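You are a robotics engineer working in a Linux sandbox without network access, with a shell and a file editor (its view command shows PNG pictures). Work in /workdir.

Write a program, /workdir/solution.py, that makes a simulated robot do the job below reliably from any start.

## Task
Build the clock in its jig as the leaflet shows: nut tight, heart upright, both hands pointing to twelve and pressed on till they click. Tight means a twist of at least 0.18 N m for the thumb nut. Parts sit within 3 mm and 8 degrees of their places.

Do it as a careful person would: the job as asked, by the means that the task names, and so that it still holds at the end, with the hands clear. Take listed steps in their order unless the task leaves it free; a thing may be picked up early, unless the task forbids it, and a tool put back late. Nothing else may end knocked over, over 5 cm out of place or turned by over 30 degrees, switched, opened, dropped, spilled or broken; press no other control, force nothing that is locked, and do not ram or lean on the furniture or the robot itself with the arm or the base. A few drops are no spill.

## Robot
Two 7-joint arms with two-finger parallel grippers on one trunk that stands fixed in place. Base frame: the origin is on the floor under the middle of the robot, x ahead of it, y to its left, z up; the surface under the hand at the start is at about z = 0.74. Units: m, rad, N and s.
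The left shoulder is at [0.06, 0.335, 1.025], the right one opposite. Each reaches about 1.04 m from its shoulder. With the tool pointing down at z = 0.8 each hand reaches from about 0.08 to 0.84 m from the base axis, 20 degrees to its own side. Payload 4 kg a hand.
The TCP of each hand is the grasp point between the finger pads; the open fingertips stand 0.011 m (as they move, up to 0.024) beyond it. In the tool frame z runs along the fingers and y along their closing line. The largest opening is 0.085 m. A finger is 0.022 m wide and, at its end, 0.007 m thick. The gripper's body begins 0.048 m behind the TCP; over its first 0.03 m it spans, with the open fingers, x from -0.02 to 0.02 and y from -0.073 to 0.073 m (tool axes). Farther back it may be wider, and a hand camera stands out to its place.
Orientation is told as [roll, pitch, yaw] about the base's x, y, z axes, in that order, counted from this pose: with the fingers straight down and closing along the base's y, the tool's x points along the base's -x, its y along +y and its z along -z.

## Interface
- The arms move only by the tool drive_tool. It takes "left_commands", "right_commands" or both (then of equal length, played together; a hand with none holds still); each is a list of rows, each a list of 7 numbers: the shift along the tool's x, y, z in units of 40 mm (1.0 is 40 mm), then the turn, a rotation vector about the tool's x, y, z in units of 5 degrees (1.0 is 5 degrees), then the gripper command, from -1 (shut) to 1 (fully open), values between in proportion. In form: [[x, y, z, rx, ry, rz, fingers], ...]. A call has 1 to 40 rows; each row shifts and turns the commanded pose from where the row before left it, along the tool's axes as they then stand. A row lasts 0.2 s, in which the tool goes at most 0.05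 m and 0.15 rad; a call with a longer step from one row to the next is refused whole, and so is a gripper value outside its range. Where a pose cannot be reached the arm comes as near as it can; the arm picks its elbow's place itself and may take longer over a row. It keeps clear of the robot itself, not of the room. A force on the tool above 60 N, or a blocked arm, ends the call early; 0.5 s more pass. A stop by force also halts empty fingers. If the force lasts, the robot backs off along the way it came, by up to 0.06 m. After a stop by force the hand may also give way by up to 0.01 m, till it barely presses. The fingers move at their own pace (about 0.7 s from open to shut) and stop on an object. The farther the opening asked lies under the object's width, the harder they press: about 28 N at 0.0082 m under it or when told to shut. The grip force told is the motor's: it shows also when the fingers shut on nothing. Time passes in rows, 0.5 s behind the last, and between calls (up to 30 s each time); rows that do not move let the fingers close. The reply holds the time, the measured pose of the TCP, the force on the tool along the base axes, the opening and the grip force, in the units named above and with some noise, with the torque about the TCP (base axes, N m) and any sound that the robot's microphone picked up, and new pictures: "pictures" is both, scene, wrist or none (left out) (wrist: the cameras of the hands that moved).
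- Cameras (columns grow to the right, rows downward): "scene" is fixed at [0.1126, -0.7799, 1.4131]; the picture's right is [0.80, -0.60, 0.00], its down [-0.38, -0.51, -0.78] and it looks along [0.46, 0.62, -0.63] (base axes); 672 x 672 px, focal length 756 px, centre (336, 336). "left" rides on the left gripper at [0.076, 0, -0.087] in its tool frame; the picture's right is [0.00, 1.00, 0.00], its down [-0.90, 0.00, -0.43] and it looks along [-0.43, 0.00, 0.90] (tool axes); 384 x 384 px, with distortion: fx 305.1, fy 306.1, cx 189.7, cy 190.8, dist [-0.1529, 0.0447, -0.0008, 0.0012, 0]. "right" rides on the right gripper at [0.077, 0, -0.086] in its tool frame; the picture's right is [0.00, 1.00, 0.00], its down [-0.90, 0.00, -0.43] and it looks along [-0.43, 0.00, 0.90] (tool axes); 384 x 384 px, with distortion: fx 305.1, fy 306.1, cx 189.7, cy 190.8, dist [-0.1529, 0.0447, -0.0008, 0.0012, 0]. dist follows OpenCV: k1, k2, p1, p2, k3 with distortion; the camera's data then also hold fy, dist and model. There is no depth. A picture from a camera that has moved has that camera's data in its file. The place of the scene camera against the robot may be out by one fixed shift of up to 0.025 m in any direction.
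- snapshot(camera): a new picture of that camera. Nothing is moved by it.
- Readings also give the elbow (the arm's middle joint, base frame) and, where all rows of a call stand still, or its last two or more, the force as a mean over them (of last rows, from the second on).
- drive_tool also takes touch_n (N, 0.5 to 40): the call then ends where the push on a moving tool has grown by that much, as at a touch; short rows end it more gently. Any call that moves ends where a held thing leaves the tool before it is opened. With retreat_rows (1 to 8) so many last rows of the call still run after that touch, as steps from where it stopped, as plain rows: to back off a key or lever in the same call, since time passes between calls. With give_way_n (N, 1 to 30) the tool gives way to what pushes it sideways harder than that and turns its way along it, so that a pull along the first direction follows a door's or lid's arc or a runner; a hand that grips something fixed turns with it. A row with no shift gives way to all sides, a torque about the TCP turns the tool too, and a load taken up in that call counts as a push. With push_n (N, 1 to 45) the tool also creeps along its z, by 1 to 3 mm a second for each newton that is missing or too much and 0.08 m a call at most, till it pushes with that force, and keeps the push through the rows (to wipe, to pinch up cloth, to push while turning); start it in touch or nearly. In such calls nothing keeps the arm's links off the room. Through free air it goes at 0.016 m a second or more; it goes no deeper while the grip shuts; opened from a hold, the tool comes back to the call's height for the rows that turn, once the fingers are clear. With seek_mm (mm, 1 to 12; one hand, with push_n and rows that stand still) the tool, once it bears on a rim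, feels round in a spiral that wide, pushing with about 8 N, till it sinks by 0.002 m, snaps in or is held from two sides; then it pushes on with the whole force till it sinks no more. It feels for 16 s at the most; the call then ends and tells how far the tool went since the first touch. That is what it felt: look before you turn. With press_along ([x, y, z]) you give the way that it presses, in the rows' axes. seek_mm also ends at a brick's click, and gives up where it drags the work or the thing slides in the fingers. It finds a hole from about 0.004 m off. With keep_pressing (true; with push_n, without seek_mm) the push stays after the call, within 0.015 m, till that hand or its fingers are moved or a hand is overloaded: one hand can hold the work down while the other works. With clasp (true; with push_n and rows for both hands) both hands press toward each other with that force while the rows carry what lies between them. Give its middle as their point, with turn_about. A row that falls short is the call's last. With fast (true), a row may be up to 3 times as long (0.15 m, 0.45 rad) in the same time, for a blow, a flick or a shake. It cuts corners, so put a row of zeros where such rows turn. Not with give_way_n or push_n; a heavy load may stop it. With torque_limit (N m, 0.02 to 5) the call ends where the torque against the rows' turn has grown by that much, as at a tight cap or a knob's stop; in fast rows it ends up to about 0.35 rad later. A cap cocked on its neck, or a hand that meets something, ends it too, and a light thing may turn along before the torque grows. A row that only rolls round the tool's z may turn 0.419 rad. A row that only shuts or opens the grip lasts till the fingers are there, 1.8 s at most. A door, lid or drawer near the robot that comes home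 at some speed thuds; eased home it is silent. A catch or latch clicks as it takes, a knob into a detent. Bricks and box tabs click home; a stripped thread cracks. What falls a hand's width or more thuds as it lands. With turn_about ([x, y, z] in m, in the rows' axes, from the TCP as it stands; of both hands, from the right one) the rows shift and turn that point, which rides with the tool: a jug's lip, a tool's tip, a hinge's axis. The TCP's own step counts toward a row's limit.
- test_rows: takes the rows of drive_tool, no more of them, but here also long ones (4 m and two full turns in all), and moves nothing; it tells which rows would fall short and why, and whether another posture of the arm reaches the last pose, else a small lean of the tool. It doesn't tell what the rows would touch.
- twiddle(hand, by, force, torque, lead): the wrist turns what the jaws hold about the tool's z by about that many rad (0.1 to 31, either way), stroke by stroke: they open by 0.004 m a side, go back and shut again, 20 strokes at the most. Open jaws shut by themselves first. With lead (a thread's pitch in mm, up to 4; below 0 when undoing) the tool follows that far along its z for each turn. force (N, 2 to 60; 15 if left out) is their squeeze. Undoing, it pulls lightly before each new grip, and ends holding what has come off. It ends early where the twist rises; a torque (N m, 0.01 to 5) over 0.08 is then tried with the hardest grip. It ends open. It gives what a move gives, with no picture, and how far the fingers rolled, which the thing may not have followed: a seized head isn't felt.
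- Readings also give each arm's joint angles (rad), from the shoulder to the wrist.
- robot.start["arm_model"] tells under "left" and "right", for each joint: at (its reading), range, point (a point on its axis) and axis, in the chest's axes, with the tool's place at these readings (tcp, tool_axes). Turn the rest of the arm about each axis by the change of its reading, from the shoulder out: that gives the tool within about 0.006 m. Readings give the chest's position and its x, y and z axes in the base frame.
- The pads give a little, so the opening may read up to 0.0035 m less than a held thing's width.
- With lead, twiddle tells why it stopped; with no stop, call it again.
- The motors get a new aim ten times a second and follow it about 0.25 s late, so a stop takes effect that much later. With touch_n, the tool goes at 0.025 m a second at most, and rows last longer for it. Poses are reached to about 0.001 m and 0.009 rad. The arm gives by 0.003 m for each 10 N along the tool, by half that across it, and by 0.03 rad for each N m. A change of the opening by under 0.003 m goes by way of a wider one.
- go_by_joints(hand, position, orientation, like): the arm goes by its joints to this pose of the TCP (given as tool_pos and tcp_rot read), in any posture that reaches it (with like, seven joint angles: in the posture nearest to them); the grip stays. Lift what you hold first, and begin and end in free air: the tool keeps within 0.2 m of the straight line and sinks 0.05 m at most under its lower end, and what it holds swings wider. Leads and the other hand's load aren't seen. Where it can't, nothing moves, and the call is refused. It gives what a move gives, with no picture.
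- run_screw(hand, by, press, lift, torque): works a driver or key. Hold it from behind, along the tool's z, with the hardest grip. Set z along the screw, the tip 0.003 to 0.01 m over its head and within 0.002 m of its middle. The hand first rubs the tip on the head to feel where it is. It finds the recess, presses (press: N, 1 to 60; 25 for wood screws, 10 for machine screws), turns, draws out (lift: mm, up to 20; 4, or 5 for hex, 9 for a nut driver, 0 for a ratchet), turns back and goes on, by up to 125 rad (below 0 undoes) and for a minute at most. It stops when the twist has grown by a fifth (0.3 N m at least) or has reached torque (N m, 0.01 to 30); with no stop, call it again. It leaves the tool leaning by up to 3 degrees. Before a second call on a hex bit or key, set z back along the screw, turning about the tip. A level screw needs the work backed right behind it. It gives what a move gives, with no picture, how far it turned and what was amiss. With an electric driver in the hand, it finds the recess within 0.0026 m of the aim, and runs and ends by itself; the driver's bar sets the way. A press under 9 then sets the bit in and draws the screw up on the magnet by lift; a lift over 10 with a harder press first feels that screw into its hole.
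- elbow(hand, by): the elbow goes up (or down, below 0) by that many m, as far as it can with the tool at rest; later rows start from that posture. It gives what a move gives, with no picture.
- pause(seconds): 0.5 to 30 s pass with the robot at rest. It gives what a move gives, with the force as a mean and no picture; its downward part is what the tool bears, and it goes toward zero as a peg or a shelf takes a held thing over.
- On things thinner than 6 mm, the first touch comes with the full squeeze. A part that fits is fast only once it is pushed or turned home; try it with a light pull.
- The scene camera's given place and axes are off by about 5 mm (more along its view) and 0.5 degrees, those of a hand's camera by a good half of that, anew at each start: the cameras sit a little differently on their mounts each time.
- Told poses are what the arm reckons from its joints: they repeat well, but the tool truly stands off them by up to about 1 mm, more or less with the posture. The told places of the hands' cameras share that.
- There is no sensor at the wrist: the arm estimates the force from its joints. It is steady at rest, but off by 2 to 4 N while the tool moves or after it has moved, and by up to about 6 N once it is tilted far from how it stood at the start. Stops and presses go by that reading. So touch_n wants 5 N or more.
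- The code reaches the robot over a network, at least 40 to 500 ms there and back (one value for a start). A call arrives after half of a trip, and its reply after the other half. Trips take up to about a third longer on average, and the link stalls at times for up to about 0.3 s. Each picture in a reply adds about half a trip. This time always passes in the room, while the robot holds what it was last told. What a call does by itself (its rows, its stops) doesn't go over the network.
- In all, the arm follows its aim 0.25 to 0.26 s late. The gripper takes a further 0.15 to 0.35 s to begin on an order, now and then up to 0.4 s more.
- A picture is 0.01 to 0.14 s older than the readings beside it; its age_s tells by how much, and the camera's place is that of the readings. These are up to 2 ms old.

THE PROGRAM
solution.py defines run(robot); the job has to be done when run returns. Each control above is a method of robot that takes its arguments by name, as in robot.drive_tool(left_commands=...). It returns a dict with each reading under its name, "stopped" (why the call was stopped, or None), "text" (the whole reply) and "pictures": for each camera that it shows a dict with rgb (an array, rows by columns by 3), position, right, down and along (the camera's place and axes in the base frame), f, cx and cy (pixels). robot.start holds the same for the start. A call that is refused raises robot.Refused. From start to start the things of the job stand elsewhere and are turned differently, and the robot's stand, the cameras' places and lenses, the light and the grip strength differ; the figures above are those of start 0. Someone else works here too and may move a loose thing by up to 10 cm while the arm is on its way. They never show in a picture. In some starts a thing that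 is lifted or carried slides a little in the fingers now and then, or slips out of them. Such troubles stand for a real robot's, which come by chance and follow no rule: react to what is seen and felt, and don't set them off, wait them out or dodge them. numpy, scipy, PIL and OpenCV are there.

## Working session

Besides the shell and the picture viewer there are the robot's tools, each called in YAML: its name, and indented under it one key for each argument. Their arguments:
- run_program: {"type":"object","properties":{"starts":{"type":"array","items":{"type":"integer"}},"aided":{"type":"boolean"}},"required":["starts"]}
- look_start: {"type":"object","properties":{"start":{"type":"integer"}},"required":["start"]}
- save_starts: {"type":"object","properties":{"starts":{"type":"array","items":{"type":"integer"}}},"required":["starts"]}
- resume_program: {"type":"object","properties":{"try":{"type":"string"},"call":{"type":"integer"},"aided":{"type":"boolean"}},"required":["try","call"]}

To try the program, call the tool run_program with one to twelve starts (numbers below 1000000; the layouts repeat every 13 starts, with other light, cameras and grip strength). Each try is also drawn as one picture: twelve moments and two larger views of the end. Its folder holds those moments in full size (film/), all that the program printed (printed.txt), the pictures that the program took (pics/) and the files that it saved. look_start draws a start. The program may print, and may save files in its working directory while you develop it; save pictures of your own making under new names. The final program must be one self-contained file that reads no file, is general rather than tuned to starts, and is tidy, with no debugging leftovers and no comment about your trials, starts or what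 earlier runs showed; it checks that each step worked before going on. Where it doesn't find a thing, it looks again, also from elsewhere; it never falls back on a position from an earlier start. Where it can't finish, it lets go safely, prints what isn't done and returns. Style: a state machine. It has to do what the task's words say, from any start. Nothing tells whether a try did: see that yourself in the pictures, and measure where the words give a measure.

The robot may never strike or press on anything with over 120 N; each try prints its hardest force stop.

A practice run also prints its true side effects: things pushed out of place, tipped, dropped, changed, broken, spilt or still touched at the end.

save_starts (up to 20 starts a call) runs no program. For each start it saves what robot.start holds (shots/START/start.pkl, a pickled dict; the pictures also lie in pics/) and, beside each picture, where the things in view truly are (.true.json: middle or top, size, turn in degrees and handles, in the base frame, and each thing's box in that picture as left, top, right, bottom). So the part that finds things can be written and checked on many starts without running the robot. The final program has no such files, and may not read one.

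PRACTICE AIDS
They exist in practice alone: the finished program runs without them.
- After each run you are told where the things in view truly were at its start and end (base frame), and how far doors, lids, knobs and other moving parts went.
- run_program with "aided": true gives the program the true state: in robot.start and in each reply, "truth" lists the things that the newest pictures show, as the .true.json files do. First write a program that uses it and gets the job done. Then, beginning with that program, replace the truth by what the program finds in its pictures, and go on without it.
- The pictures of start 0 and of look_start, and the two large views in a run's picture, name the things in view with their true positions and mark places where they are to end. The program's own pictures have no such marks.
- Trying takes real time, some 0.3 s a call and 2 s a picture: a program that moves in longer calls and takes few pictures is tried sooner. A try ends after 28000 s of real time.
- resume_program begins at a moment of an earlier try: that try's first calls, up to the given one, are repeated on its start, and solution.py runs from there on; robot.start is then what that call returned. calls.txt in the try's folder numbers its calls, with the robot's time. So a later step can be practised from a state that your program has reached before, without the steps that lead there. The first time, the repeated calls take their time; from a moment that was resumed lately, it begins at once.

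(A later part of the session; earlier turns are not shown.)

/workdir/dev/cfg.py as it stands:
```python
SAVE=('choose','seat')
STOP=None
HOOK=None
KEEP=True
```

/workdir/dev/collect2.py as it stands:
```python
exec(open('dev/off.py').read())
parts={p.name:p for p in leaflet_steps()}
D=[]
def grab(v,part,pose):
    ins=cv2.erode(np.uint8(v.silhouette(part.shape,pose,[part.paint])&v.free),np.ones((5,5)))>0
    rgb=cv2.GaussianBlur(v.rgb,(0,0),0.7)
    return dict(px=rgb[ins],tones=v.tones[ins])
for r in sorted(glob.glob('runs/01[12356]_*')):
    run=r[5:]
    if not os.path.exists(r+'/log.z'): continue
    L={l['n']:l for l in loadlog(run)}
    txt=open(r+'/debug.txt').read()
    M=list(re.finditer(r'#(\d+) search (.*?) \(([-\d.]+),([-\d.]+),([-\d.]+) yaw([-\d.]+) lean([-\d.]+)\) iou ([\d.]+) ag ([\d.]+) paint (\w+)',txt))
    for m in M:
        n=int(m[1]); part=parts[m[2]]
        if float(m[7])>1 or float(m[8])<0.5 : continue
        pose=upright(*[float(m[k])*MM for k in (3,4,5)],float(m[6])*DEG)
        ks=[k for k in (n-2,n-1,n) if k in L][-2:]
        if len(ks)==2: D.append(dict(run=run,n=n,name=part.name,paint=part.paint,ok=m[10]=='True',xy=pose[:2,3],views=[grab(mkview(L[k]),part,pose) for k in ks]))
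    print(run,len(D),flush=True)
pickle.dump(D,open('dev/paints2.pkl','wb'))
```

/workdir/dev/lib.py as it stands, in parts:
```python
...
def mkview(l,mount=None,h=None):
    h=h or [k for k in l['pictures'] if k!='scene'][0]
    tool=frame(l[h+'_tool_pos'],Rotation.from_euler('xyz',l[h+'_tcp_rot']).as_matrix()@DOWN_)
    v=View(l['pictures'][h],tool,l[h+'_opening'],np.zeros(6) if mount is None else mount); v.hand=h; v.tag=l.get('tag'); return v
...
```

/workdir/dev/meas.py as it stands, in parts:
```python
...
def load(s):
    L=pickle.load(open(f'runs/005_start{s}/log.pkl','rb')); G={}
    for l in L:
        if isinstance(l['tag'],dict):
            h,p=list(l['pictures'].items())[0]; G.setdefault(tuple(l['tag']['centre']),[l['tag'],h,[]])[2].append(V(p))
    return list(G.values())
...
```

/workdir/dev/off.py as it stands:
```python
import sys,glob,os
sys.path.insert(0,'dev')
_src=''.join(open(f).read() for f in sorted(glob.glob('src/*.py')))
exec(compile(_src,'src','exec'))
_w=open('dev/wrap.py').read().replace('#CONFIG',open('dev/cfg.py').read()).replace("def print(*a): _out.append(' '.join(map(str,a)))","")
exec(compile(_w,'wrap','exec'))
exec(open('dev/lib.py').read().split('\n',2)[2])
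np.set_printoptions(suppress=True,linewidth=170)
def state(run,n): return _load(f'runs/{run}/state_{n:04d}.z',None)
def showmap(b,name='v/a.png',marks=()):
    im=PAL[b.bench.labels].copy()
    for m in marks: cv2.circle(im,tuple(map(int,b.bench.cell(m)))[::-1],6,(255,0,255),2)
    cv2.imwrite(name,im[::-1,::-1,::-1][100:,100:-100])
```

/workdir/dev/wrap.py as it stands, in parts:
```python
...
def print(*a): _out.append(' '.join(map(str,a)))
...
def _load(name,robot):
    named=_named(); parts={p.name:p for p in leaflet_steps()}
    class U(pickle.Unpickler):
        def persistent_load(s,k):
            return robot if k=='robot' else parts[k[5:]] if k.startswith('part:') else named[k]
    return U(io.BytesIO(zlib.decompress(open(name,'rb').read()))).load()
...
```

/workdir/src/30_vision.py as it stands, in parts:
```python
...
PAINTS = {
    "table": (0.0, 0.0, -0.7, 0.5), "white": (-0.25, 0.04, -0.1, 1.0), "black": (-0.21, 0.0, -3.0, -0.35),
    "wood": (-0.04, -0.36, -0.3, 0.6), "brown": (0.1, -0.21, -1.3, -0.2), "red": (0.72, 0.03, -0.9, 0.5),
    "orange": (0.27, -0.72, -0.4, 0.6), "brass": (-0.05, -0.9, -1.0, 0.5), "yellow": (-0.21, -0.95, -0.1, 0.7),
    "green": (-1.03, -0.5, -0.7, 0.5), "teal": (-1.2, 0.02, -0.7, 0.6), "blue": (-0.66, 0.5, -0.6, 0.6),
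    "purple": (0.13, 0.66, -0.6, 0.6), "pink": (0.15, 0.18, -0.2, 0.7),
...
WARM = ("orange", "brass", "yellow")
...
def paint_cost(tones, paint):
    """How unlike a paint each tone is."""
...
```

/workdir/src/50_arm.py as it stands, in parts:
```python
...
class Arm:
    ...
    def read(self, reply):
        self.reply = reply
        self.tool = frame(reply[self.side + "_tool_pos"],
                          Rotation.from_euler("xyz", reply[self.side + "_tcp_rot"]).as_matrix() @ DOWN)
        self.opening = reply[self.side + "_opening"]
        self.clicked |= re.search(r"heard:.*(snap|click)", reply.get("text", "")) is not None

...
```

```bash
cd /workdir && cat > /tmp/a.py <<'E'
exec(open('dev/off.py').read())
D=pickle.load(open('dev/paints2.pkl','rb'))
def cur(d):
    return min((np.median(v['tones'],0) for v in d['views'] if len(v['tones'])),key=lambda t:t[2],default=np.zeros(3))
def unclip(d):
    t=np.vstack([v['tones'] for v in d['views']]); px=np.vstack([v['px'] for v in d['views']])
    k=px.max(1)<248
    return np.median(t[k] if k.sum()>30 else t,0)
def dark(q):
    def f(d):
        t=np.vstack([v['tones'] for v in d['views']]); px=np.vstack([v['px'] for v in d['views']]).sum(1)
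        return np.median(t[px<=np.percentile(px,q)],0)
    return f
for name,f in (('cur',cur),('unclip',unclip),('dark50',dark(50)),('dark33',dark(33)),('dark20',dark(20))):
    bad=[];margins={}
    for d in D:
        t=f(d); c=sorted((float(paint_cost(t,p)),p) for p in PAINTS if p!='brass')
        ok=c[0][1]==d['paint'] or d['paint']=='brass' and c[0][1] in WARM
        if ok!=d['ok']: bad.append((d['run'],d['n'],d['paint'],c[0][1],np.round(t,2).tolist()))
        if ok: margins.setdefault(d['paint'],[]).append(c[1][0]-c[0][0])
    print(name,len(bad),{k:round(min(v),1) for k,v in margins.items()})
    for x in bad: print('   ',x)
print()
for d in D:
    if not d['ok']: print(d['run'],d['n'],d['name'],np.round(d['xy'],3),np.round(dark(33)(d),2))
E
python3 /tmp/a.py
```

```text
cur 100 {'blue': 15.7, 'red': 14.8, 'black': 0.5, 'brass': 3.1, 'pink': 6.0, 'teal': 12.9, 'green': 12.3, 'yellow': 1.1, 'orange': 4.5, 'brown': 4.3, 'purple': 32.6}
    ('011_start1', 93, 'blue', 'blue', [-0.6299999952316284, 0.5, 0.4000000059604645])
    ('011_start1', 97, 'blue', 'blue', [-0.6299999952316284, 0.5, 0.41999998688697815])
    ('011_start1', 107, 'blue', 'blue', [-0.7900000214576721, 0.5600000023841858, 0.28999999165534973])
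    ('011_start1', 121, 'red', 'red', [0.9100000262260437, 0.05999999865889549, 0.20000000298023224])
    ('012_start0', 26, 'black', 'black', [-0.25999999046325684, 0.019999999552965164, -0.5899999737739563])
    ('012_start0', 40, 'black', 'black', [-0.25999999046325684, 0.019999999552965164, -0.7099999785423279])
    ('012_start0', 55, 'blue', 'blue', [-0.6600000262260437, 0.47999998927116394, 0.3700000047683716])
    ('012_start0', 65, 'blue', 'blue', [-0.6700000166893005, 0.46000000834465027, 0.3199999928474426])
    ('012_start0', 67, 'red', 'red', [0.9300000071525574, 0.07999999821186066, 0.18000000715255737])
    ('012_start0', 90, 'brass', 'yellow', [0.009999999776482582, -0.8999999761581421, -0.27000001072883606])
    ('012_start0', 112, 'black', 'black', [-0.09000000357627869, -0.009999999776482582, -0.6100000143051147])
    ('012_start0', 130, 'black', 'black', [-0.25, 0.009999999776482582, -0.6600000262260437])
    ('012_start0', 148, 'black', 'black', [-0.25, 0.009999999776482582, -0.7200000286102295])
    ('012_start0', 166, 'black', 'black', [-0.25, 0.009999999776482582, -0.7300000190734863])
    ('012_start0', 184, 'black', 'black', [-0.25, 0.009999999776482582, -0.7200000286102295])
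    ('012_start0', 202, 'black', 'black', [-0.25, 0.009999999776482582, -0.7300000190734863])
    ('012_start0', 232, 'black', 'black', [-0.25, 0.009999999776482582, -0.7300000190734863])
    ('012_start0', 250, 'black', 'black', [-0.23999999463558197, 0.009999999776482582, -0.7400000095367432])
    ('012_start0', 268, 'black', 'black', [-0.23999999463558197, 0.009999999776482582, -0.7200000286102295])
    ('012_start0', 286, 'black', 'black', [-0.25, 0.009999999776482582, -0.7400000095367432])
    ('012_start0', 304, 'black', 'black', [-0.25, 0.009999999776482582, -0.7300000190734863])
    ('012_start0', 335, 'black', 'black', [-0.25, 0.009999999776482582, -0.7099999785423279])
    ('012_start11', 24, 'black', 'black', [-0.2199999988079071, 0.009999999776482582, -0.5099999904632568])
    ('012_start11', 36, 'black', 'black', [-0.25, 0.009999999776482582, -0.699999988079071])
    ('012_start11', 46, 'black', 'black', [-0.23999999463558197, 0.009999999776482582, -0.6899999976158142])
    ('012_start11', 56, 'black', 'black', [-0.25, 0.009999999776482582, -0.699999988079071])
    ('012_start11', 66, 'black', 'black', [-0.25, 0.009999999776482582, -0.699999988079071])
    ('012_start11', 76, 'black', 'black', [-0.25, 0.009999999776482582, -0.699999988079071])
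    ('012_start11', 86, 'black', 'black', [-0.25, 0.009999999776482582, -0.7099999785423279])
    ('012_start11', 96, 'black', 'black', [-0.23999999463558197, 0.009999999776482582, -0.699999988079071])
    ('012_start11', 106, 'black', 'black', [-0.25, 0.009999999776482582, -0.7099999785423279])
    ('012_start11', 116, 'black', 'black', [-0.25, 0.009999999776482582, -0.7099999785423279])
    ('012_start11', 126, 'black', 'black', [-0.25, 0.009999999776482582, -0.699999988079071])
    ('012_start11', 136, 'black', 'black', [-0.25, 0.009999999776482582, -0.699999988079071])
    ('012_start11', 146, 'black', 'black', [-0.25, 0.009999999776482582, -0.699999988079071])
    ('012_start11', 156, 'black', 'black', [-0.25, 0.009999999776482582, -0.699999988079071])
    ('012_start11', 166, 'black', 'black', [-0.25, 0.009999999776482582, -0.7099999785423279])
    ('012_start11', 176, 'black', 'black', [-0.25, 0.009999999776482582, -0.699999988079071])
    ('012_start11', 186, 'black', 'black', [-0.25, 0.009999999776482582, -0.7099999785423279])
    ('012_start11', 196, 'black', 'black', [-0.25, 0.009999999776482582, -0.699999988079071])
    ('012_start11', 206, 'black', 'black', [-0.25, 0.009999999776482582, -0.7099999785423279])
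    ('012_start11', 216, 'black', 'black', [-0.25, 0.009999999776482582, -0.699999988079071])
    ('012_start11', 226, 'black', 'black', [-0.25, 0.009999999776482582, -0.7099999785423279])
    ('012_start11', 236, 'black', 'black', [-0.25, 0.009999999776482582, -0.7099999785423279])
    ('012_start11', 246, 'black', 'black', [-0.25, 0.009999999776482582, -0.699999988079071])
    ('012_start11', 256, 'black', 'black', [-0.25, 0.009999999776482582, -0.699999988079071])
    ('012_start11', 266, 'black', 'black', [-0.25, 0.009999999776482582, -0.699999988079071])
    ('012_start11', 276, 'black', 'black', [-0.25, 0.009999999776482582, -0.699999988079071])
    ('012_start11', 286, 'black', 'black', [-0.25, 0.009999999776482582, -0.7099999785423279])
    ('012_start11', 296, 'black', 'black', [-0.25, 0.009999999776482582, -0.699999988079071])
    ('012_start11', 306, 'black', 'black', [-0.25, 0.009999999776482582, -0.7099999785423279])
    ('012_start11', 316, 'black', 'black', [-0.25, 0.009999999776482582, -0.699999988079071])
    ('012_start2', 24, 'black', 'black', [-0.20999999344348907, 0.009999999776482582, -0.7200000286102295])
    ('012_start2', 36, 'black', 'black', [-0.2199999988079071, 0.019999999552965164, -0.5400000214576721])
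    ('012_start2', 51, 'black', 'black', [-0.2199999988079071, 0.009999999776482582, -0.550000011920929])
    ('012_start2', 53, 'red', 'red', [0.7599999904632568, 0.05000000074505806, -0.07000000029802322])
    ('012_start4', 24, 'black', 'black', [-0.25999999046325684, 0.019999999552965164, -0.6399999856948853])
    ('012_start4', 41, 'black', 'black', [-0.25999999046325684, 0.009999999776482582, -0.699999988079071])
    ('012_start4', 60, 'brass', 'yellow', [0.0, -0.9800000190734863, 0.05999999865889549])
    ('012_start4', 80, 'brass', 'yellow', [-0.009999999776482582, -0.9800000190734863, -0.05000000074505806])
    ('012_start4', 103, 'black', 'black', [-0.23999999463558197, -0.0, -0.7300000190734863])
    ('012_start4', 119, 'black', 'black', [-0.25, 0.009999999776482582, -0.6899999976158142])
    ('012_start4', 137, 'black', 'black', [-0.25, 0.0, -0.6800000071525574])
    ('012_start4', 230, 'black', 'black', [-0.25, 0.0, -0.8199999928474426])
    ('012_start4', 248, 'black', 'black', [-0.25, 0.0, -0.8100000023841858])
    ('012_start4', 266, 'black', 'black', [-0.25, 0.0, -0.800000011920929])
    ('012_start4', 284, 'black', 'black', [-0.25, 0.0, -0.8100000023841858])
    ('012_start4', 302, 'black', 'black', [-0.23999999463558197, 0.0, -0.7900000214576721])
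    ('012_start4', 320, 'black', 'black', [-0.25, 0.0, -0.7900000214576721])
    ('012_start4', 338, 'black', 'black', [-0.25, 0.0, -0.8100000023841858])
    ('012_start4', 356, 'black', 'black', [-0.25, 0.0, -0.800000011920929])
    ('012_start4', 374, 'black', 'black', [-0.25, 0.0, -0.800000011920929])
    ('012_start5', 26, 'black', 'black', [-0.25, 0.009999999776482582, -0.6000000238418579])
    ('012_start5', 41, 'black', 'black', [-0.25, 0.0, -0.6700000166893005])
    ('012_start5', 43, 'pink', 'pink', [0.18000000715255737, 0.17000000178813934, 0.3100000023841858])
    ('012_start5', 53, 'pink', 'pink', [0.1899999976158142, 0.17000000178813934, 0.25])
    ('012_start5', 55, 'red', 'red', [0.6100000143051147, 0.029999999329447746, -0.029999999329447746])
    ('012_start5', 76, 'brass', 'yellow', [-0.0, -0.9399999976158142, -0.03999999910593033])
    ('012_start5', 92, 'brass', 'yellow', [-0.0, -0.8999999761581421, -0.029999999329447746])
    ('012_start5', 110, 'brass', 'yellow', [0.0, -0.9200000166893005, -0.05999999865889549])
    ('012_start5', 124, 'brass', 'yellow', [-0.009999999776482582, -0.9300000071525574, -0.0])
    ('012_start5', 140, 'brass', 'yellow', [-0.0, -0.9200000166893005, -0.029999999329447746])
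    ('012_start7', 26, 'black', 'black', [-0.25999999046325684, 0.019999999552965164, -0.6299999952316284])
    ('012_start7', 72, 'brass', 'yellow', [-0.019999999552965164, -0.9700000286102295, -0.019999999552965164])
    ('012_start7', 106, 'black', 'black', [-0.25, 0.009999999776482582, -0.6800000071525574])
    ('012_start7', 122, 'black', 'black', [-0.2199999988079071, 0.009999999776482582, -0.6499999761581421])
    ('012_start7', 140, 'black', 'black', [-0.23999999463558197, 0.009999999776482582, -0.8199999928474426])
    ('012_start7', 158, 'black', 'black', [-0.23999999463558197, 0.009999999776482582, -0.8100000023841858])
    ('012_start7', 176, 'black', 'black', [-0.23999999463558197, 0.009999999776482582, -0.800000011920929])
    ('012_start7', 194, 'black', 'black', [-0.25, 0.009999999776482582, -0.7900000214576721])
    ('012_start7', 212, 'black', 'black', [-0.25, 0.009999999776482582, -0.800000011920929])
    ('012_start7', 230, 'black', 'black', [-0.25, 0.009999999776482582, -0.800000011920929])
    ('012_start7', 248, 'black', 'black', [-0.23999999463558197, 0.009999999776482582, -0.800000011920929])
    ('012_start7', 266, 'black', 'black', [-0.25, 0.009999999776482582, -0.800000011920929])
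    ('012_start7', 284, 'black', 'black', [-0.23999999463558197, 0.009999999776482582, -0.8100000023841858])
    ('012_start7', 302, 'black', 'black', [-0.23999999463558197, 0.009999999776482582, -0.800000011920929])
    ('012_start7', 320, 'black', 'black', [-0.25, 0.009999999776482582, -0.800000011920929])
    ('012_start7', 338, 'black', 'black', [-0.25, 0.009999999776482582, -0.7900000214576721])
    ('012_start7', 356, 'black', 'black', [-0.25, 0.009999999776482582, -0.800000011920929])
    ('015_start5', 66, 'brass', 'yellow', [-0.0, -0.9100000262260437, -0.05000000074505806])
unclip 107 {'blue': 16.7, 'red': 19.4, 'black': 9.6, 'brass': 0.3, 'pink': 8.0, 'teal': 13.7, 'green': 8.5, 'yellow': 0.3, 'orange': 1.2, 'brown': 4.3, 'purple': 32.3}
    ('011_start1', 93, 'blue', 'blue', [-0.6600000262260437, 0.5199999809265137, 0.4099999964237213])
    ('011_start1', 97, 'blue', 'blue', [-0.6800000071525574, 0.5199999809265137, 0.4300000071525574])
    ('011_start1', 107, 'blue', 'blue', [-0.7300000190734863, 0.5400000214576721, 0.33000001311302185])
    ('011_start1', 121, 'red', 'red', [0.9399999976158142, 0.07000000029802322, 0.20999999344348907])
    ('012_start0', 26, 'black', 'black', [-0.25, 0.019999999552965164, -0.5299999713897705])
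    ('012_start0', 40, 'black', 'black', [-0.25999999046325684, 0.029999999329447746, -0.6899999976158142])
    ('012_start0', 55, 'blue', 'blue', [-0.6399999856948853, 0.47999998927116394, 0.27000001072883606])
    ('012_start0', 65, 'blue', 'blue', [-0.6600000262260437, 0.49000000953674316, 0.25])
    ('012_start0', 67, 'red', 'red', [0.9100000262260437, 0.07000000029802322, 0.18000000715255737])
    ('012_start0', 90, 'brass', 'yellow', [0.009999999776482582, -0.8700000047683716, -0.23000000417232513])
    ('012_start0', 112, 'black', 'black', [-0.1599999964237213, 0.0, -0.5899999737739563])
    ('012_start0', 130, 'black', 'black', [-0.23999999463558197, 0.009999999776482582, -0.6299999952316284])
    ('012_start0', 148, 'black', 'black', [-0.23999999463558197, 0.009999999776482582, -0.6800000071525574])
    ('012_start0', 166, 'black', 'black', [-0.23999999463558197, 0.009999999776482582, -0.6800000071525574])
    ('012_start0', 184, 'black', 'black', [-0.23999999463558197, 0.009999999776482582, -0.6899999976158142])
    ('012_start0', 202, 'black', 'black', [-0.23999999463558197, 0.009999999776482582, -0.6899999976158142])
    ('012_start0', 232, 'black', 'black', [-0.23999999463558197, 0.009999999776482582, -0.6700000166893005])
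    ('012_start0', 250, 'black', 'black', [-0.23999999463558197, 0.009999999776482582, -0.6700000166893005])
    ('012_start0', 268, 'black', 'black', [-0.23999999463558197, 0.009999999776482582, -0.6899999976158142])
    ('012_start0', 286, 'black', 'black', [-0.23999999463558197, 0.009999999776482582, -0.6800000071525574])
    ('012_start0', 304, 'black', 'black', [-0.23999999463558197, 0.0, -0.6899999976158142])
    ('012_start0', 335, 'black', 'black', [-0.23000000417232513, 0.009999999776482582, -0.5799999833106995])
    ('012_start11', 24, 'black', 'black', [-0.20999999344348907, 0.0, -0.4699999988079071])
    ('012_start11', 36, 'black', 'black', [-0.23000000417232513, 0.009999999776482582, -0.6100000143051147])
    ('012_start11', 46, 'black', 'black', [-0.23000000417232513, 0.009999999776482582, -0.6100000143051147])
    ('012_start11', 56, 'black', 'black', [-0.23000000417232513, 0.009999999776482582, -0.6100000143051147])
    ('012_start11', 66, 'black', 'black', [-0.23000000417232513, 0.009999999776482582, -0.6100000143051147])
    ('012_start11', 76, 'black', 'black', [-0.23000000417232513, 0.009999999776482582, -0.6100000143051147])
    ('012_start11', 86, 'black', 'black', [-0.23000000417232513, 0.009999999776482582, -0.6100000143051147])
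    ('012_start11', 96, 'black', 'black', [-0.23000000417232513, 0.009999999776482582, -0.6100000143051147])
    ('012_start11', 106, 'black', 'black', [-0.23000000417232513, 0.009999999776482582, -0.6100000143051147])
    ('012_start11', 116, 'black', 'black', [-0.23000000417232513, 0.009999999776482582, -0.6100000143051147])
    ('012_start11', 126, 'black', 'black', [-0.23000000417232513, 0.009999999776482582, -0.6100000143051147])
    ('012_start11', 136, 'black', 'black', [-0.23000000417232513, 0.009999999776482582, -0.6100000143051147])
    ('012_start11', 146, 'black', 'black', [-0.23000000417232513, 0.009999999776482582, -0.6000000238418579])
    ('012_start11', 156, 'black', 'black', [-0.23000000417232513, 0.009999999776482582, -0.6100000143051147])
    ('012_start11', 166, 'black', 'black', [-0.23000000417232513, 0.009999999776482582, -0.6100000143051147])
    ('012_start11', 176, 'black', 'black', [-0.23000000417232513, 0.009999999776482582, -0.6100000143051147])
    ('012_start11', 186, 'black', 'black', [-0.23000000417232513, 0.009999999776482582, -0.6100000143051147])
    ('012_start11', 196, 'black', 'black', [-0.23000000417232513, 0.009999999776482582, -0.6100000143051147])
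    ('012_start11', 206, 'black', 'black', [-0.23000000417232513, 0.009999999776482582, -0.6100000143051147])
    ('012_start11', 216, 'black', 'black', [-0.23000000417232513, 0.009999999776482582, -0.6000000238418579])
    ('012_start11', 226, 'black', 'black', [-0.23000000417232513, 0.009999999776482582, -0.6100000143051147])
    ('012_start11', 236, 'black', 'black', [-0.23000000417232513, 0.009999999776482582, -0.6100000143051147])
    ('012_start11', 246, 'black', 'black', [-0.20000000298023224, 0.009999999776482582, -0.6200000047683716])
    ('012_start11', 256, 'black', 'black', [-0.23000000417232513, 0.009999999776482582, -0.6100000143051147])
    ('012_start11', 266, 'black', 'black', [-0.23000000417232513, 0.009999999776482582, -0.6100000143051147])
    ('012_start11', 276, 'black', 'black', [-0.23000000417232513, 0.009999999776482582, -0.6100000143051147])
< truncated lines 151-489 >
...99999344348907, 0.009999999776482582, -0.6600000262260437])
    ('012_start2', 51, 'black', 'black', [-0.2199999988079071, 0.009999999776482582, -0.6399999856948853])
    ('012_start2', 53, 'red', 'red', [0.7799999713897705, 0.05000000074505806, -0.1599999964237213])
    ('012_start4', 24, 'black', 'black', [-0.25999999046325684, 0.019999999552965164, -0.7300000190734863])
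    ('012_start4', 41, 'black', 'black', [-0.25999999046325684, 0.009999999776482582, -0.8299999833106995])
    ('012_start4', 60, 'brass', 'orange', [0.10000000149011612, -0.8299999833106995, -0.6000000238418579])
    ('012_start4', 80, 'brass', 'orange', [0.05000000074505806, -0.8199999928474426, -0.6600000262260437])
    ('012_start4', 103, 'black', 'black', [-0.09000000357627869, -0.019999999552965164, -1.1399999856948853])
    ('012_start4', 119, 'black', 'black', [-0.10000000149011612, 0.009999999776482582, -1.0])
    ('012_start4', 137, 'black', 'black', [-0.07999999821186066, 0.009999999776482582, -1.159999966621399])
    ('012_start4', 230, 'black', 'black', [-0.12999999523162842, -0.0, -1.059999942779541])
    ('012_start4', 248, 'black', 'black', [-0.12999999523162842, 0.0, -1.0499999523162842])
    ('012_start4', 266, 'black', 'black', [-0.12999999523162842, -0.0, -1.0700000524520874])
    ('012_start4', 284, 'black', 'black', [-0.12999999523162842, -0.0, -1.090000033378601])
    ('012_start4', 302, 'black', 'black', [-0.12999999523162842, -0.0, -1.0299999713897705])
    ('012_start4', 320, 'black', 'black', [-0.14000000059604645, 0.0, -1.0199999809265137])
    ('012_start4', 338, 'black', 'black', [-0.14000000059604645, -0.0, -1.0800000429153442])
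    ('012_start4', 356, 'black', 'black', [-0.10999999940395355, -0.0, -1.090000033378601])
    ('012_start4', 374, 'black', 'black', [-0.11999999731779099, -0.0, -1.0800000429153442])
    ('012_start5', 26, 'black', 'black', [-0.25, 0.019999999552965164, -0.6499999761581421])
    ('012_start5', 41, 'black', 'black', [-0.25, 0.009999999776482582, -0.7400000095367432])
    ('012_start5', 55, 'red', 'red', [0.27000001072883606, 0.009999999776482582, -0.28999999165534973])
    ('012_start7', 26, 'black', 'black', [-0.25, 0.019999999552965164, -0.7099999785423279])
    ('012_start7', 72, 'brass', 'orange', [0.14000000059604645, -0.800000011920929, -0.6899999976158142])
    ('012_start7', 106, 'black', 'black', [-0.05999999865889549, 0.009999999776482582, -1.1200000047683716])
    ('012_start7', 122, 'black', 'black', [-0.07999999821186066, 0.009999999776482582, -1.2300000190734863])
    ('012_start7', 140, 'black', 'black', [-0.10999999940395355, 0.009999999776482582, -0.9800000190734863])
    ('012_start7', 158, 'black', 'black', [-0.09000000357627869, 0.009999999776482582, -1.090000033378601])
    ('012_start7', 176, 'black', 'black', [-0.07999999821186066, 0.009999999776482582, -1.090000033378601])
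    ('012_start7', 194, 'black', 'black', [-0.07999999821186066, 0.009999999776482582, -1.090000033378601])
    ('012_start7', 212, 'black', 'black', [-0.09000000357627869, 0.009999999776482582, -1.090000033378601])
    ('012_start7', 230, 'black', 'black', [-0.07999999821186066, 0.009999999776482582, -1.0800000429153442])
    ('012_start7', 248, 'black', 'black', [-0.07999999821186066, 0.009999999776482582, -1.090000033378601])
    ('012_start7', 266, 'black', 'black', [-0.07999999821186066, 0.009999999776482582, -1.059999942779541])
    ('012_start7', 284, 'black', 'black', [-0.07999999821186066, 0.009999999776482582, -1.1100000143051147])
    ('012_start7', 302, 'black', 'black', [-0.07999999821186066, 0.019999999552965164, -1.0800000429153442])
    ('012_start7', 320, 'black', 'black', [-0.07000000029802322, 0.019999999552965164, -1.1100000143051147])
    ('012_start7', 338, 'black', 'black', [-0.07999999821186066, 0.009999999776482582, -1.090000033378601])
    ('012_start7', 356, 'black', 'black', [-0.09000000357627869, 0.009999999776482582, -1.1100000143051147])
    ('013_start11', 141, 'teal', 'table', [-0.03999999910593033, -0.0, -0.44999998807907104])
    ('013_start3', 183, 'yellow', 'wood', [0.009999999776482582, -0.28999999165534973, -0.10000000149011612])
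    ('013_start3', 222, 'pink', 'table', [0.05999999865889549, 0.019999999552965164, -0.12999999523162842])
    ('013_start5', 24, 'pink', 'table', [0.05999999865889549, 0.019999999552965164, -0.20000000298023224])
    ('013_start5', 34, 'pink', 'table', [0.07999999821186066, 0.029999999329447746, -0.1899999976158142])
    ('013_start5', 67, 'brass', 'brown', [0.009999999776482582, -0.2800000011920929, -0.4399999976158142])
    ('013_start5', 191, 'orange', 'brown', [0.11999999731779099, -0.09000000357627869, -0.20999999344348907])
    ('013_start5', 223, 'pink', 'table', [0.07000000029802322, 0.019999999552965164, -0.23999999463558197])
    ('015_start0', 160, 'yellow', 'wood', [0.0, -0.3100000023841858, -0.10999999940395355])
    ('015_start0', 201, 'pink', 'table', [0.029999999329447746, 0.009999999776482582, -0.05000000074505806])
    ('015_start0', 214, 'purple', 'pink', [0.07000000029802322, 0.30000001192092896, -0.10999999940395355])
    ('015_start10', 192, 'yellow', 'wood', [0.009999999776482582, -0.25, -0.23999999463558197])
    ('015_start10', 205, 'orange', 'brown', [0.1899999976158142, -0.1899999976158142, -0.07999999821186066])
    ('015_start10', 260, 'pink', 'table', [0.05000000074505806, 0.009999999776482582, -0.23000000417232513])
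    ('015_start11', 151, 'teal', 'table', [-0.019999999552965164, -0.009999999776482582, -0.4699999988079071])
    ('015_start11', 191, 'yellow', 'brown', [0.019999999552965164, -0.11999999731779099, -0.1899999976158142])
    ('015_start11', 227, 'orange', 'brown', [0.12999999523162842, -0.11999999731779099, -0.1899999976158142])
    ('015_start11', 253, 'pink', 'table', [0.05000000074505806, 0.009999999776482582, -0.1899999976158142])
    ('015_start2', 179, 'yellow', 'table', [-0.009999999776482582, -0.09000000357627869, -0.029999999329447746])
    ('015_start5', 26, 'pink', 'table', [0.09000000357627869, 0.03999999910593033, -0.1899999976158142])
    ('015_start5', 36, 'pink', 'table', [0.05999999865889549, 0.019999999552965164, -0.20999999344348907])
    ('015_start5', 84, 'brass', 'brown', [0.009999999776482582, -0.25, -0.4399999976158142])
    ('015_start5', 118, 'black', 'brown', [-0.05000000074505806, -0.14000000059604645, -1.0399999618530273])
    ('015_start5', 201, 'yellow', 'brown', [0.019999999552965164, -0.2199999988079071, -0.27000001072883606])
    ('015_start5', 216, 'orange', 'brown', [0.10999999940395355, -0.05999999865889549, -0.23000000417232513])
    ('015_start5', 243, 'pink', 'table', [0.07000000029802322, 0.029999999329447746, -0.20999999344348907])
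    ('015_start5', 256, 'purple', 'pink', [0.05999999865889549, 0.2199999988079071, -0.11999999731779099])
    ('015_start5', 311, 'blue', 'wood', [-0.11999999731779099, -0.18000000715255737, -0.2199999988079071])
    ('015_start5', 329, 'blue', 'wood', [-0.11999999731779099, -0.23000000417232513, -0.14000000059604645])
    ('016_start10', 216, 'yellow', 'wood', [0.009999999776482582, -0.28999999165534973, -0.23999999463558197])
    ('016_start2', 191, 'yellow', 'wood', [-0.029999999329447746, -0.15000000596046448, -0.009999999776482582])
    ('016_start2', 247, 'orange', 'orange', [0.23000000417232513, -0.38999998569488525, -0.019999999552965164])
    ('016_start3', 221, 'yellow', 'wood', [0.009999999776482582, -0.20999999344348907, -0.10000000149011612])
    ('016_start3', 257, 'pink', 'table', [0.07000000029802322, 0.029999999329447746, -0.15000000596046448])
    ('016_start9', 196, 'yellow', 'wood', [-0.03999999910593033, -0.5, 0.009999999776482582])

011_start1 93 hour hand [ 0.709 -0.069] [-0.71  0.56  0.32]
011_start1 97 hour hand [ 0.756 -0.094] [-0.68  0.54  0.26]
011_start1 107 hour hand [ 0.68  -0.391] [-0.69  0.55  0.04]
011_start1 121 minute hand [ 0.506 -0.29 ] [0.98 0.07 0.13]
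012_start0 26 movement [ 0.569 -0.001] [-0.26  0.03 -0.62]
012_start0 40 movement [ 0.621 -0.177] [-0.26  0.02 -0.78]
012_start0 55 blue peg at 7 [ 0.562 -0.087] [-0.17  0.25 -0.12]
012_start0 65 blue peg at 7 [ 0.534 -0.019] [-0.66  0.52  0.17]
012_start0 67 minute hand [ 0.718 -0.293] [0.93 0.07 0.13]
012_start0 90 thumb nut [ 0.771 -0.067] [ 0.01 -0.9  -0.31]
012_start0 112 square peg at 3 [0.73  0.057] [-0.1   0.01 -0.88]
012_start0 130 square peg at 3 [ 0.453 -0.09 ] [-0.25  0.02 -0.68]
012_start0 148 square peg at 3 [ 0.569 -0.36 ] [-0.25  0.01 -0.74]
012_start0 166 square peg at 3 [ 0.569 -0.36 ] [-0.26  0.01 -0.74]
012_start0 184 square peg at 3 [ 0.619 -0.37 ] [-0.26  0.01 -0.73]
012_start0 202 square peg at 3 [ 0.569 -0.36 ] [-0.25  0.01 -0.75]
012_start0 232 square peg at 3 [ 0.491 -0.322] [-0.26  0.01 -0.75]
012_start0 250 square peg at 3 [ 0.568 -0.36 ] [-0.25  0.01 -0.75]
012_start0 268 square peg at 3 [ 0.618 -0.37 ] [-0.24  0.   -0.69]
012_start0 286 square peg at 3 [ 0.568 -0.359] [-0.26  0.01 -0.75]
012_start0 304 square peg at 3 [ 0.618 -0.371] [-0.26  0.01 -0.74]
012_start0 335 square peg at 3 [ 0.475 -0.161] [-0.26  0.02 -0.73]
012_start11 24 movement [0.665 0.211] [-0.22  0.   -0.56]
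012_start11 36 movement [0.458 0.048] [-0.25  0.01 -0.73]
012_start11 46 movement [ 0.44 -0.04] [-0.24  0.01 -0.72]
012_start11 56 movement [ 0.44 -0.05] [-0.25  0.01 -0.74]
012_start11 66 movement [ 0.44  -0.049] [-0.25  0.01 -0.73]
012_start11 76 movement [ 0.44  -0.049] [-0.25  0.01 -0.74]
012_start11 86 movement [ 0.44 -0.05] [-0.25  0.01 -0.74]
012_start11 96 movement [ 0.44 -0.05] [-0.24  0.01 -0.73]
012_start11 106 movement [ 0.44 -0.05] [-0.25  0.01 -0.74]
012_start11 116 movement [ 0.44 -0.05] [-0.25  0.01 -0.74]
012_start11 126 movement [ 0.441 -0.049] [-0.25  0.01 -0.73]
012_start11 136 movement [ 0.44 -0.05] [-0.25  0.01 -0.74]
012_start11 146 movement [ 0.44 -0.05] [-0.25  0.01 -0.73]
012_start11 156 movement [ 0.44 -0.05] [-0.25  0.01 -0.74]
012_start11 166 movement [ 0.439 -0.05 ] [-0.25  0.01 -0.74]
012_start11 176 movement [ 0.441 -0.05 ] [-0.25  0.01 -0.74]
012_start11 186 movement [ 0.44 -0.05] [-0.25  0.01 -0.74]
012_start11 196 movement [ 0.44  -0.049] [-0.25  0.01 -0.74]
012_start11 206 movement [ 0.44  -0.049] [-0.25  0.01 -0.74]
012_start11 216 movement [ 0.44  -0.049] [-0.25  0.01 -0.73]
012_start11 226 movement [ 0.44  -0.051] [-0.25  0.01 -0.74]
012_start11 236 movement [ 0.441 -0.05 ] [-0.25  0.01 -0.74]
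012_start11 246 movement [ 0.44 -0.05] [-0.25  0.01 -0.73]
012_start11 256 movement [ 0.44 -0.05] [-0.24  0.01 -0.74]
012_start11 266 movement [ 0.44 -0.05] [-0.25  0.01 -0.73]
012_start11 276 movement [ 0.441 -0.049] [-0.25  0.01 -0.74]
012_start11 286 movement [ 0.439 -0.05 ] [-0.25  0.01 -0.74]
012_start11 296 movement [ 0.44 -0.05] [-0.25  0.01 -0.74]
012_start11 306 movement [ 0.44 -0.05] [-0.25  0.01 -0.74]
012_start11 316 movement [ 0.441 -0.05 ] [-0.24  0.01 -0.74]
012_start2 24 movement [0.503 0.11 ] [-0.21  0.02 -0.76]
012_start2 36 movement [ 0.665 -0.031] [-0.22  0.01 -0.6 ]
012_start2 51 movement [ 0.666 -0.03 ] [-0.22  0.01 -0.59]
012_start2 53 minute hand [ 0.527 -0.047] [ 0.8   0.05 -0.1 ]
012_start4 24 movement [ 0.587 -0.021] [-0.26  0.02 -0.67]
012_start4 41 movement [ 0.614 -0.179] [-0.26  0.01 -0.76]
012_start4 60 thumb nut [0.759 0.25 ] [ 0.04 -0.84 -0.31]
012_start4 80 thumb nut [ 0.53  -0.008] [-0.   -0.91 -0.23]
012_start4 103 square peg at 3 [0.397 0.199] [-0.23 -0.   -0.78]
012_start4 119 square peg at 3 [0.805 0.116] [-0.12  0.01 -0.9 ]
012_start4 137 square peg at 3 [0.813 0.189] [-0.14  0.01 -0.87]
012_start4 230 square peg at 3 [ 0.63  -0.369] [-0.24  0.   -0.84]
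012_start4 248 square peg at 3 [ 0.649 -0.359] [-0.24  0.   -0.82]
012_start4 266 square peg at 3 [ 0.648 -0.359] [-0.24 -0.   -0.82]
012_start4 284 square peg at 3 [ 0.648 -0.359] [-0.24  0.   -0.82]
012_start4 302 square peg at 3 [ 0.65  -0.359] [-0.24  0.   -0.79]
012_start4 320 square peg at 3 [ 0.649 -0.359] [-0.24  0.   -0.81]
012_start4 338 square peg at 3 [ 0.649 -0.359] [-0.24 -0.   -0.83]
012_start4 356 square peg at 3 [ 0.649 -0.36 ] [-0.24  0.   -0.82]
012_start4 374 square peg at 3 [ 0.65  -0.359] [-0.23  0.   -0.82]
012_start5 26 movement [0.584 0.005] [-0.25  0.02 -0.62]
012_start5 41 movement [ 0.616 -0.132] [-0.26  0.01 -0.7 ]
012_start5 43 pink peg at 10 [ 0.683 -0.217] [ 0.12  0.08 -0.14]
012_start5 53 pink peg at 10 [ 0.684 -0.3  ] [ 0.11  0.05 -0.12]
012_start5 55 minute hand [ 0.488 -0.173] [ 0.39  0.01 -0.22]
012_start5 76 thumb nut [ 0.746 -0.032] [ 0.01 -0.46 -0.32]
012_start5 92 thumb nut [ 0.745 -0.032] [ 0.01 -0.38 -0.31]
012_start5 110 thumb nut [ 0.745 -0.032] [ 0.01 -0.42 -0.35]
012_start5 124 thumb nut [ 0.745 -0.032] [ 0.01 -0.4  -0.32]
012_start5 140 thumb nut [ 0.745 -0.033] [ 0.01 -0.4  -0.31]
012_start7 26 movement [ 0.547 -0.002] [-0.26  0.02 -0.67]
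012_start7 72 thumb nut [ 0.614 -0.335] [ 0.04 -0.85 -0.43]
012_start7 106 square peg at 3 [ 0.549 -0.01 ] [-0.21  0.01 -0.73]
012_start7 122 square peg at 3 [0.754 0.198] [-0.19  0.01 -0.8 ]
012_start7 140 square peg at 3 [ 0.611 -0.429] [-0.23  0.01 -0.85]
012_start7 158 square peg at 3 [ 0.569 -0.36 ] [-0.24  0.01 -0.84]
012_start7 176 square peg at 3 [ 0.569 -0.36 ] [-0.23  0.01 -0.83]
012_start7 194 square peg at 3 [ 0.569 -0.36 ] [-0.23  0.01 -0.82]
012_start7 212 square peg at 3 [ 0.569 -0.36 ] [-0.24  0.01 -0.82]
012_start7 230 square peg at 3 [ 0.57 -0.36] [-0.24  0.01 -0.82]
012_start7 248 square peg at 3 [ 0.569 -0.36 ] [-0.22  0.01 -0.83]
012_start7 266 square peg at 3 [ 0.57 -0.36] [-0.24  0.01 -0.82]
012_start7 284 square peg at 3 [ 0.568 -0.359] [-0.23  0.01 -0.83]
012_start7 302 square peg at 3 [ 0.57 -0.36] [-0.23  0.02 -0.82]
012_start7 320 square peg at 3 [ 0.57 -0.36] [-0.23  0.01 -0.83]
012_start7 338 square peg at 3 [ 0.569 -0.36 ] [-0.23  0.01 -0.82]
012_start7 356 square peg at 3 [ 0.569 -0.359] [-0.23  0.01 -0.82]
013_start3 181 yellow peg at 2 [0.735 0.12 ] [ 0.32 -0.43 -0.07]
015_start5 66 thumb nut [ 0.746 -0.032] [ 0.01 -0.28 -0.33]
015_start6 212 yellow peg at 2 [ 0.75  -0.084] [ 0.36 -0.87  0.19]
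015_start7 201 yellow peg at 2 [0.737 0.152] [ 0.38 -0.84  0.16]
016_start10 214 yellow peg at 2 [ 0.448 -0.051] [ 0.37 -0.86  0.14]
016_start2 188 yellow peg at 2 [0.618 0.124] [ 0.04 -0.03 -0.07]
016_start2 204 orange peg at 1 [0.618 0.124] [ 0.03 -0.02 -0.07]
016_start2 206 orange peg at 1 [0.702 0.134] [ 0.02  0.01 -0.04]
016_start2 219 orange peg at 1 [0.618 0.124] [ 0.06 -0.06 -0.11]
016_start2 221 orange peg at 1 [0.702 0.135] [ 0.02  0.01 -0.06]
016_start2 234 orange peg at 1 [0.618 0.125] [ 0.04 -0.04 -0.05]
016_start2 247 orange peg at 1 [0.618 0.125] [ 0.06 -0.07 -0.03]
016_start2 249 orange peg at 1 [0.702 0.135] [ 0.02  0.01 -0.04]
016_start2 261 orange peg at 1 [0.618 0.125] [ 0.06 -0.07 -0.11]
016_start2 263 orange peg at 1 [0.701 0.136] [ 0.03  0.01 -0.06]
016_start9 194 yellow peg at 2 [0.741 0.107] [ 0.4  -0.75 -0.11]
```

```bash
cd /workdir && python3 - <<'E'
s=open('dev/collect2.py').read()
s=s.replace("runs/01[12356]_*","runs/01[356]_*")
s=s.replace("    txt=open","    b=_load(sorted(glob.glob(r+'/state_*.z'))[-1],None); MT={a.side:a.mount for a in b.arms}\n    txt=open")
s=s.replace("mkview(L[k])","mkview(L[k],MT[list(L[k]['pictures'])[0]])")
open('dev/collect2.py','w').write(s)
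E
python3 dev/collect2.py | tail -1
cat > /tmp/a.py <<'E'
exec(open('dev/off.py').read())
D=pickle.load(open('dev/paints2.pkl','rb'))
NAMES=[p for p in PAINTS if p!='brass']
def cls(t):
    c=sorted((float(paint_cost(t,p)),p) for p in NAMES); return c[0][1],c[1][0]-c[0][0]
def cur(d):
    return cls(min((np.median(v['tones'],0) for v in d['views'] if len(v['tones'])),key=lambda t:t[2],default=np.zeros(3)))
def unclip(d):
    t=np.vstack([v['tones'] for v in d['views']]); px=np.vstack([v['px'] for v in d['views']])
    k=px.max(1)<248
    return cls(np.median(t[k] if k.sum()>30 else t,0))
def dark(q):
    def f(d):
        t=np.vstack([v['tones'] for v in d['views']]); px=np.vstack([v['px'] for v in d['views']]).sum(1)
        return cls(np.median(t[px<=np.percentile(px,q)],0))
    return f
def vote(d):
    t=np.vstack([v['tones'] for v in d['views']])
    l=np.argmin([paint_cost(t,p) for p in NAMES],0)
    c=np.bincount(l,minlength=len(NAMES))/len(l)
    for p in('table','white','wood'): c[NAMES.index(p)]*=0.15
    o=np.argsort(-c); return NAMES[o[0]],c[o[0]]-c[o[1]]
def vivid(q):
    def f(d):
        t=np.vstack([v['tones'] for v in d['views']]); s=np.hypot(t[:,0],t[:,1])
        return cls(np.median(t[s>=np.percentile(s,q)],0))
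    return f
for name,f in (('cur',cur),('unclip',unclip),('dark50',dark(50)),('dark33',dark(33)),('vote',vote),('vivid50',vivid(50)),('vivid70',vivid(70))):
    bad=[];margins={}
    for d in D:
        p,m=f(d)
        ok=p==d['paint'] or d['paint']=='brass' and p in WARM
        want=d['ok'] or (d['run']=='016_start2' and d['paint']=='orange' and d['xy'][0]<0.65)
        if ok!=want: bad.append(f"{d['run'][1:].replace('_start','/')}#{d['n']}:{d['paint']}>{p}")
        elif ok and d['paint']!='brass': margins.setdefault(d['paint'],[]).append(m)
    print(name,len(bad),{k:round(float(min(v)),2) for k,v in margins.items()}); print('   ',bad[:12])
E
python3 /tmp/a.py
```

```text
016_start9 441
cur 6 {'black': 11.29, 'red': 20.38, 'teal': 15.84, 'green': 13.39, 'yellow': 4.03, 'orange': 3.6, 'brown': 4.75, 'pink': 7.07, 'purple': 38.31, 'blue': 16.94}
    ['15/5#66:brass>yellow', '16/2#204:orange>wood', '16/2#219:orange>wood', '16/2#234:orange>wood', '16/2#247:orange>wood', '16/2#261:orange>wood']
unclip 0 {'black': 10.72, 'red': 31.25, 'teal': 15.7, 'green': 14.07, 'yellow': 11.35, 'orange': 11.3, 'brown': 4.47, 'pink': 7.01, 'purple': 37.92, 'blue': 17.22}
    []
dark50 3 {'black': 11.3, 'red': 26.1, 'teal': 17.8, 'green': 16.03, 'yellow': 16.15, 'orange': 3.46, 'brown': 5.17, 'pink': 8.54, 'purple': 40.84, 'blue': 17.58}
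    ['15/5#66:brass>yellow', '16/2#204:orange>wood', '16/2#247:orange>wood']
dark33 1 {'black': 2.36, 'red': 28.97, 'teal': 17.05, 'green': 16.82, 'yellow': 19.73, 'orange': 13.11, 'brown': 6.3, 'pink': 6.27, 'purple': 40.96, 'blue': 18.0}
    ['15/5#66:brass>yellow']
vote 1 {'black': 0.71, 'red': 1.0, 'teal': 0.99, 'green': 1.0, 'yellow': 0.95, 'orange': 0.11, 'brown': 0.99, 'pink': 0.82, 'purple': 0.99, 'blue': 0.91}
    ['15/5#66:brass>yellow']
vivid50 3 {'black': 11.31, 'red': 26.04, 'teal': 18.4, 'green': 15.88, 'yellow': 16.49, 'orange': 3.46, 'brown': 5.02, 'pink': 8.47, 'purple': 41.96, 'blue': 17.48}
    ['15/5#66:brass>yellow', '16/2#204:orange>wood', '16/2#247:orange>wood']
vivid70 1 {'black': 11.11, 'red': 30.85, 'teal': 19.32, 'green': 16.59, 'yellow': 20.95, 'orange': 16.96, 'brown': 5.62, 'pink': 4.94, 'purple': 41.87, 'blue': 17.7}
    ['15/5#66:brass>yellow']
```

```bash
cd /workdir && cat >> /tmp/a.py <<'E'
def both(q):
    def f(d):
        t=np.vstack([v['tones'] for v in d['views']]); px=np.vstack([v['px'] for v in d['views']])
        k=px.max(1)<248; t=t[k] if k.sum()>30 else t
        s=np.hypot(t[:,0],t[:,1])
        return cls(np.median(t[s>=np.percentile(s,q)],0))
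    return f
print()
for name,f in (('both50',both(50)),):
    bad=[];margins={}
    for d in D:
        p,m=f(d)
        ok=p==d['paint'] or d['paint']=='brass' and p in WARM
        want=d['ok'] or (d['run']=='016_start2' and d['paint']=='orange' and d['xy'][0]<0.65)
        if ok!=want: bad.append(f"{d['run'][1:].replace('_start','/')}#{d['n']}:{d['paint']}>{p}")
        elif ok and d['paint']!='brass': margins.setdefault(d['paint'],[]).append(m)
    print(name,len(bad),{k:round(float(min(v)),2) for k,v in margins.items()}); print('   ',bad[:12])
for d in D:
    if d['paint']=='brass' and d['run']=='015_start5' or d['run']=='016_start2' and d['n']>186 and d['n']<210:
        print(d['n'],d['paint'],[(len(v['px']),np.median(v['px'],0).astype(int).tolist()) for v in d['views']],cur(d),unclip(d),both(50)(d),vivid(70)(d))
E
python3 /tmp/a.py | tail -11
```

```text
vivid70 1 {'black': 11.11, 'red': 30.85, 'teal': 19.32, 'green': 16.59, 'yellow': 20.95, 'orange': 16.96, 'brown': 5.62, 'pink': 4.94, 'purple': 41.87, 'blue': 17.7}
    ['15/5#66:brass>yellow']

both50 1 {'black': 11.3, 'red': 31.99, 'teal': 18.4, 'green': 15.88, 'yellow': 19.24, 'orange': 17.48, 'brown': 5.02, 'pink': 5.2, 'purple': 42.06, 'blue': 17.48}
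    ['15/5#66:brass>yellow']
66 brass [(1034, [236, 226, 123]), (1097, [147, 115, 40])] ('yellow', 8.510875701904297) ('wood', 0.670262336730957) ('yellow', 8.745352745056152) ('yellow', 9.157541275024414)
84 brass [(1019, [227, 212, 109]), (1085, [141, 110, 38])] ('yellow', 9.044498443603516) ('yellow', 3.250701904296875) ('yellow', 9.35013484954834) ('yellow', 9.878843307495117)
188 yellow [(699, [254, 222, 155]), (829, [254, 203, 133])] ('wood', 6.885763883590698) ('orange', 32.07387113571167) ('orange', 32.930296897888184) ('orange', 15.827592849731445)
191 yellow [(717, [254, 245, 131]), (833, [253, 228, 95])] ('yellow', 5.397661209106445) ('yellow', 24.6625919342041) ('yellow', 26.517637252807617) ('yellow', 22.469346523284912)
204 orange [(668, [254, 215, 149]), (807, [254, 197, 130])] ('wood', 5.586141347885132) ('orange', 28.885733604431152) ('orange', 32.25554275512695) ('orange', 16.95910406112671)
206 orange [(678, [253, 231, 251]), (829, [254, 232, 253])] ('white', 8.069626331329346) ('pink', 0.7955398559570312) ('red', 0.6554088592529297) ('white', 9.934024333953857)
```

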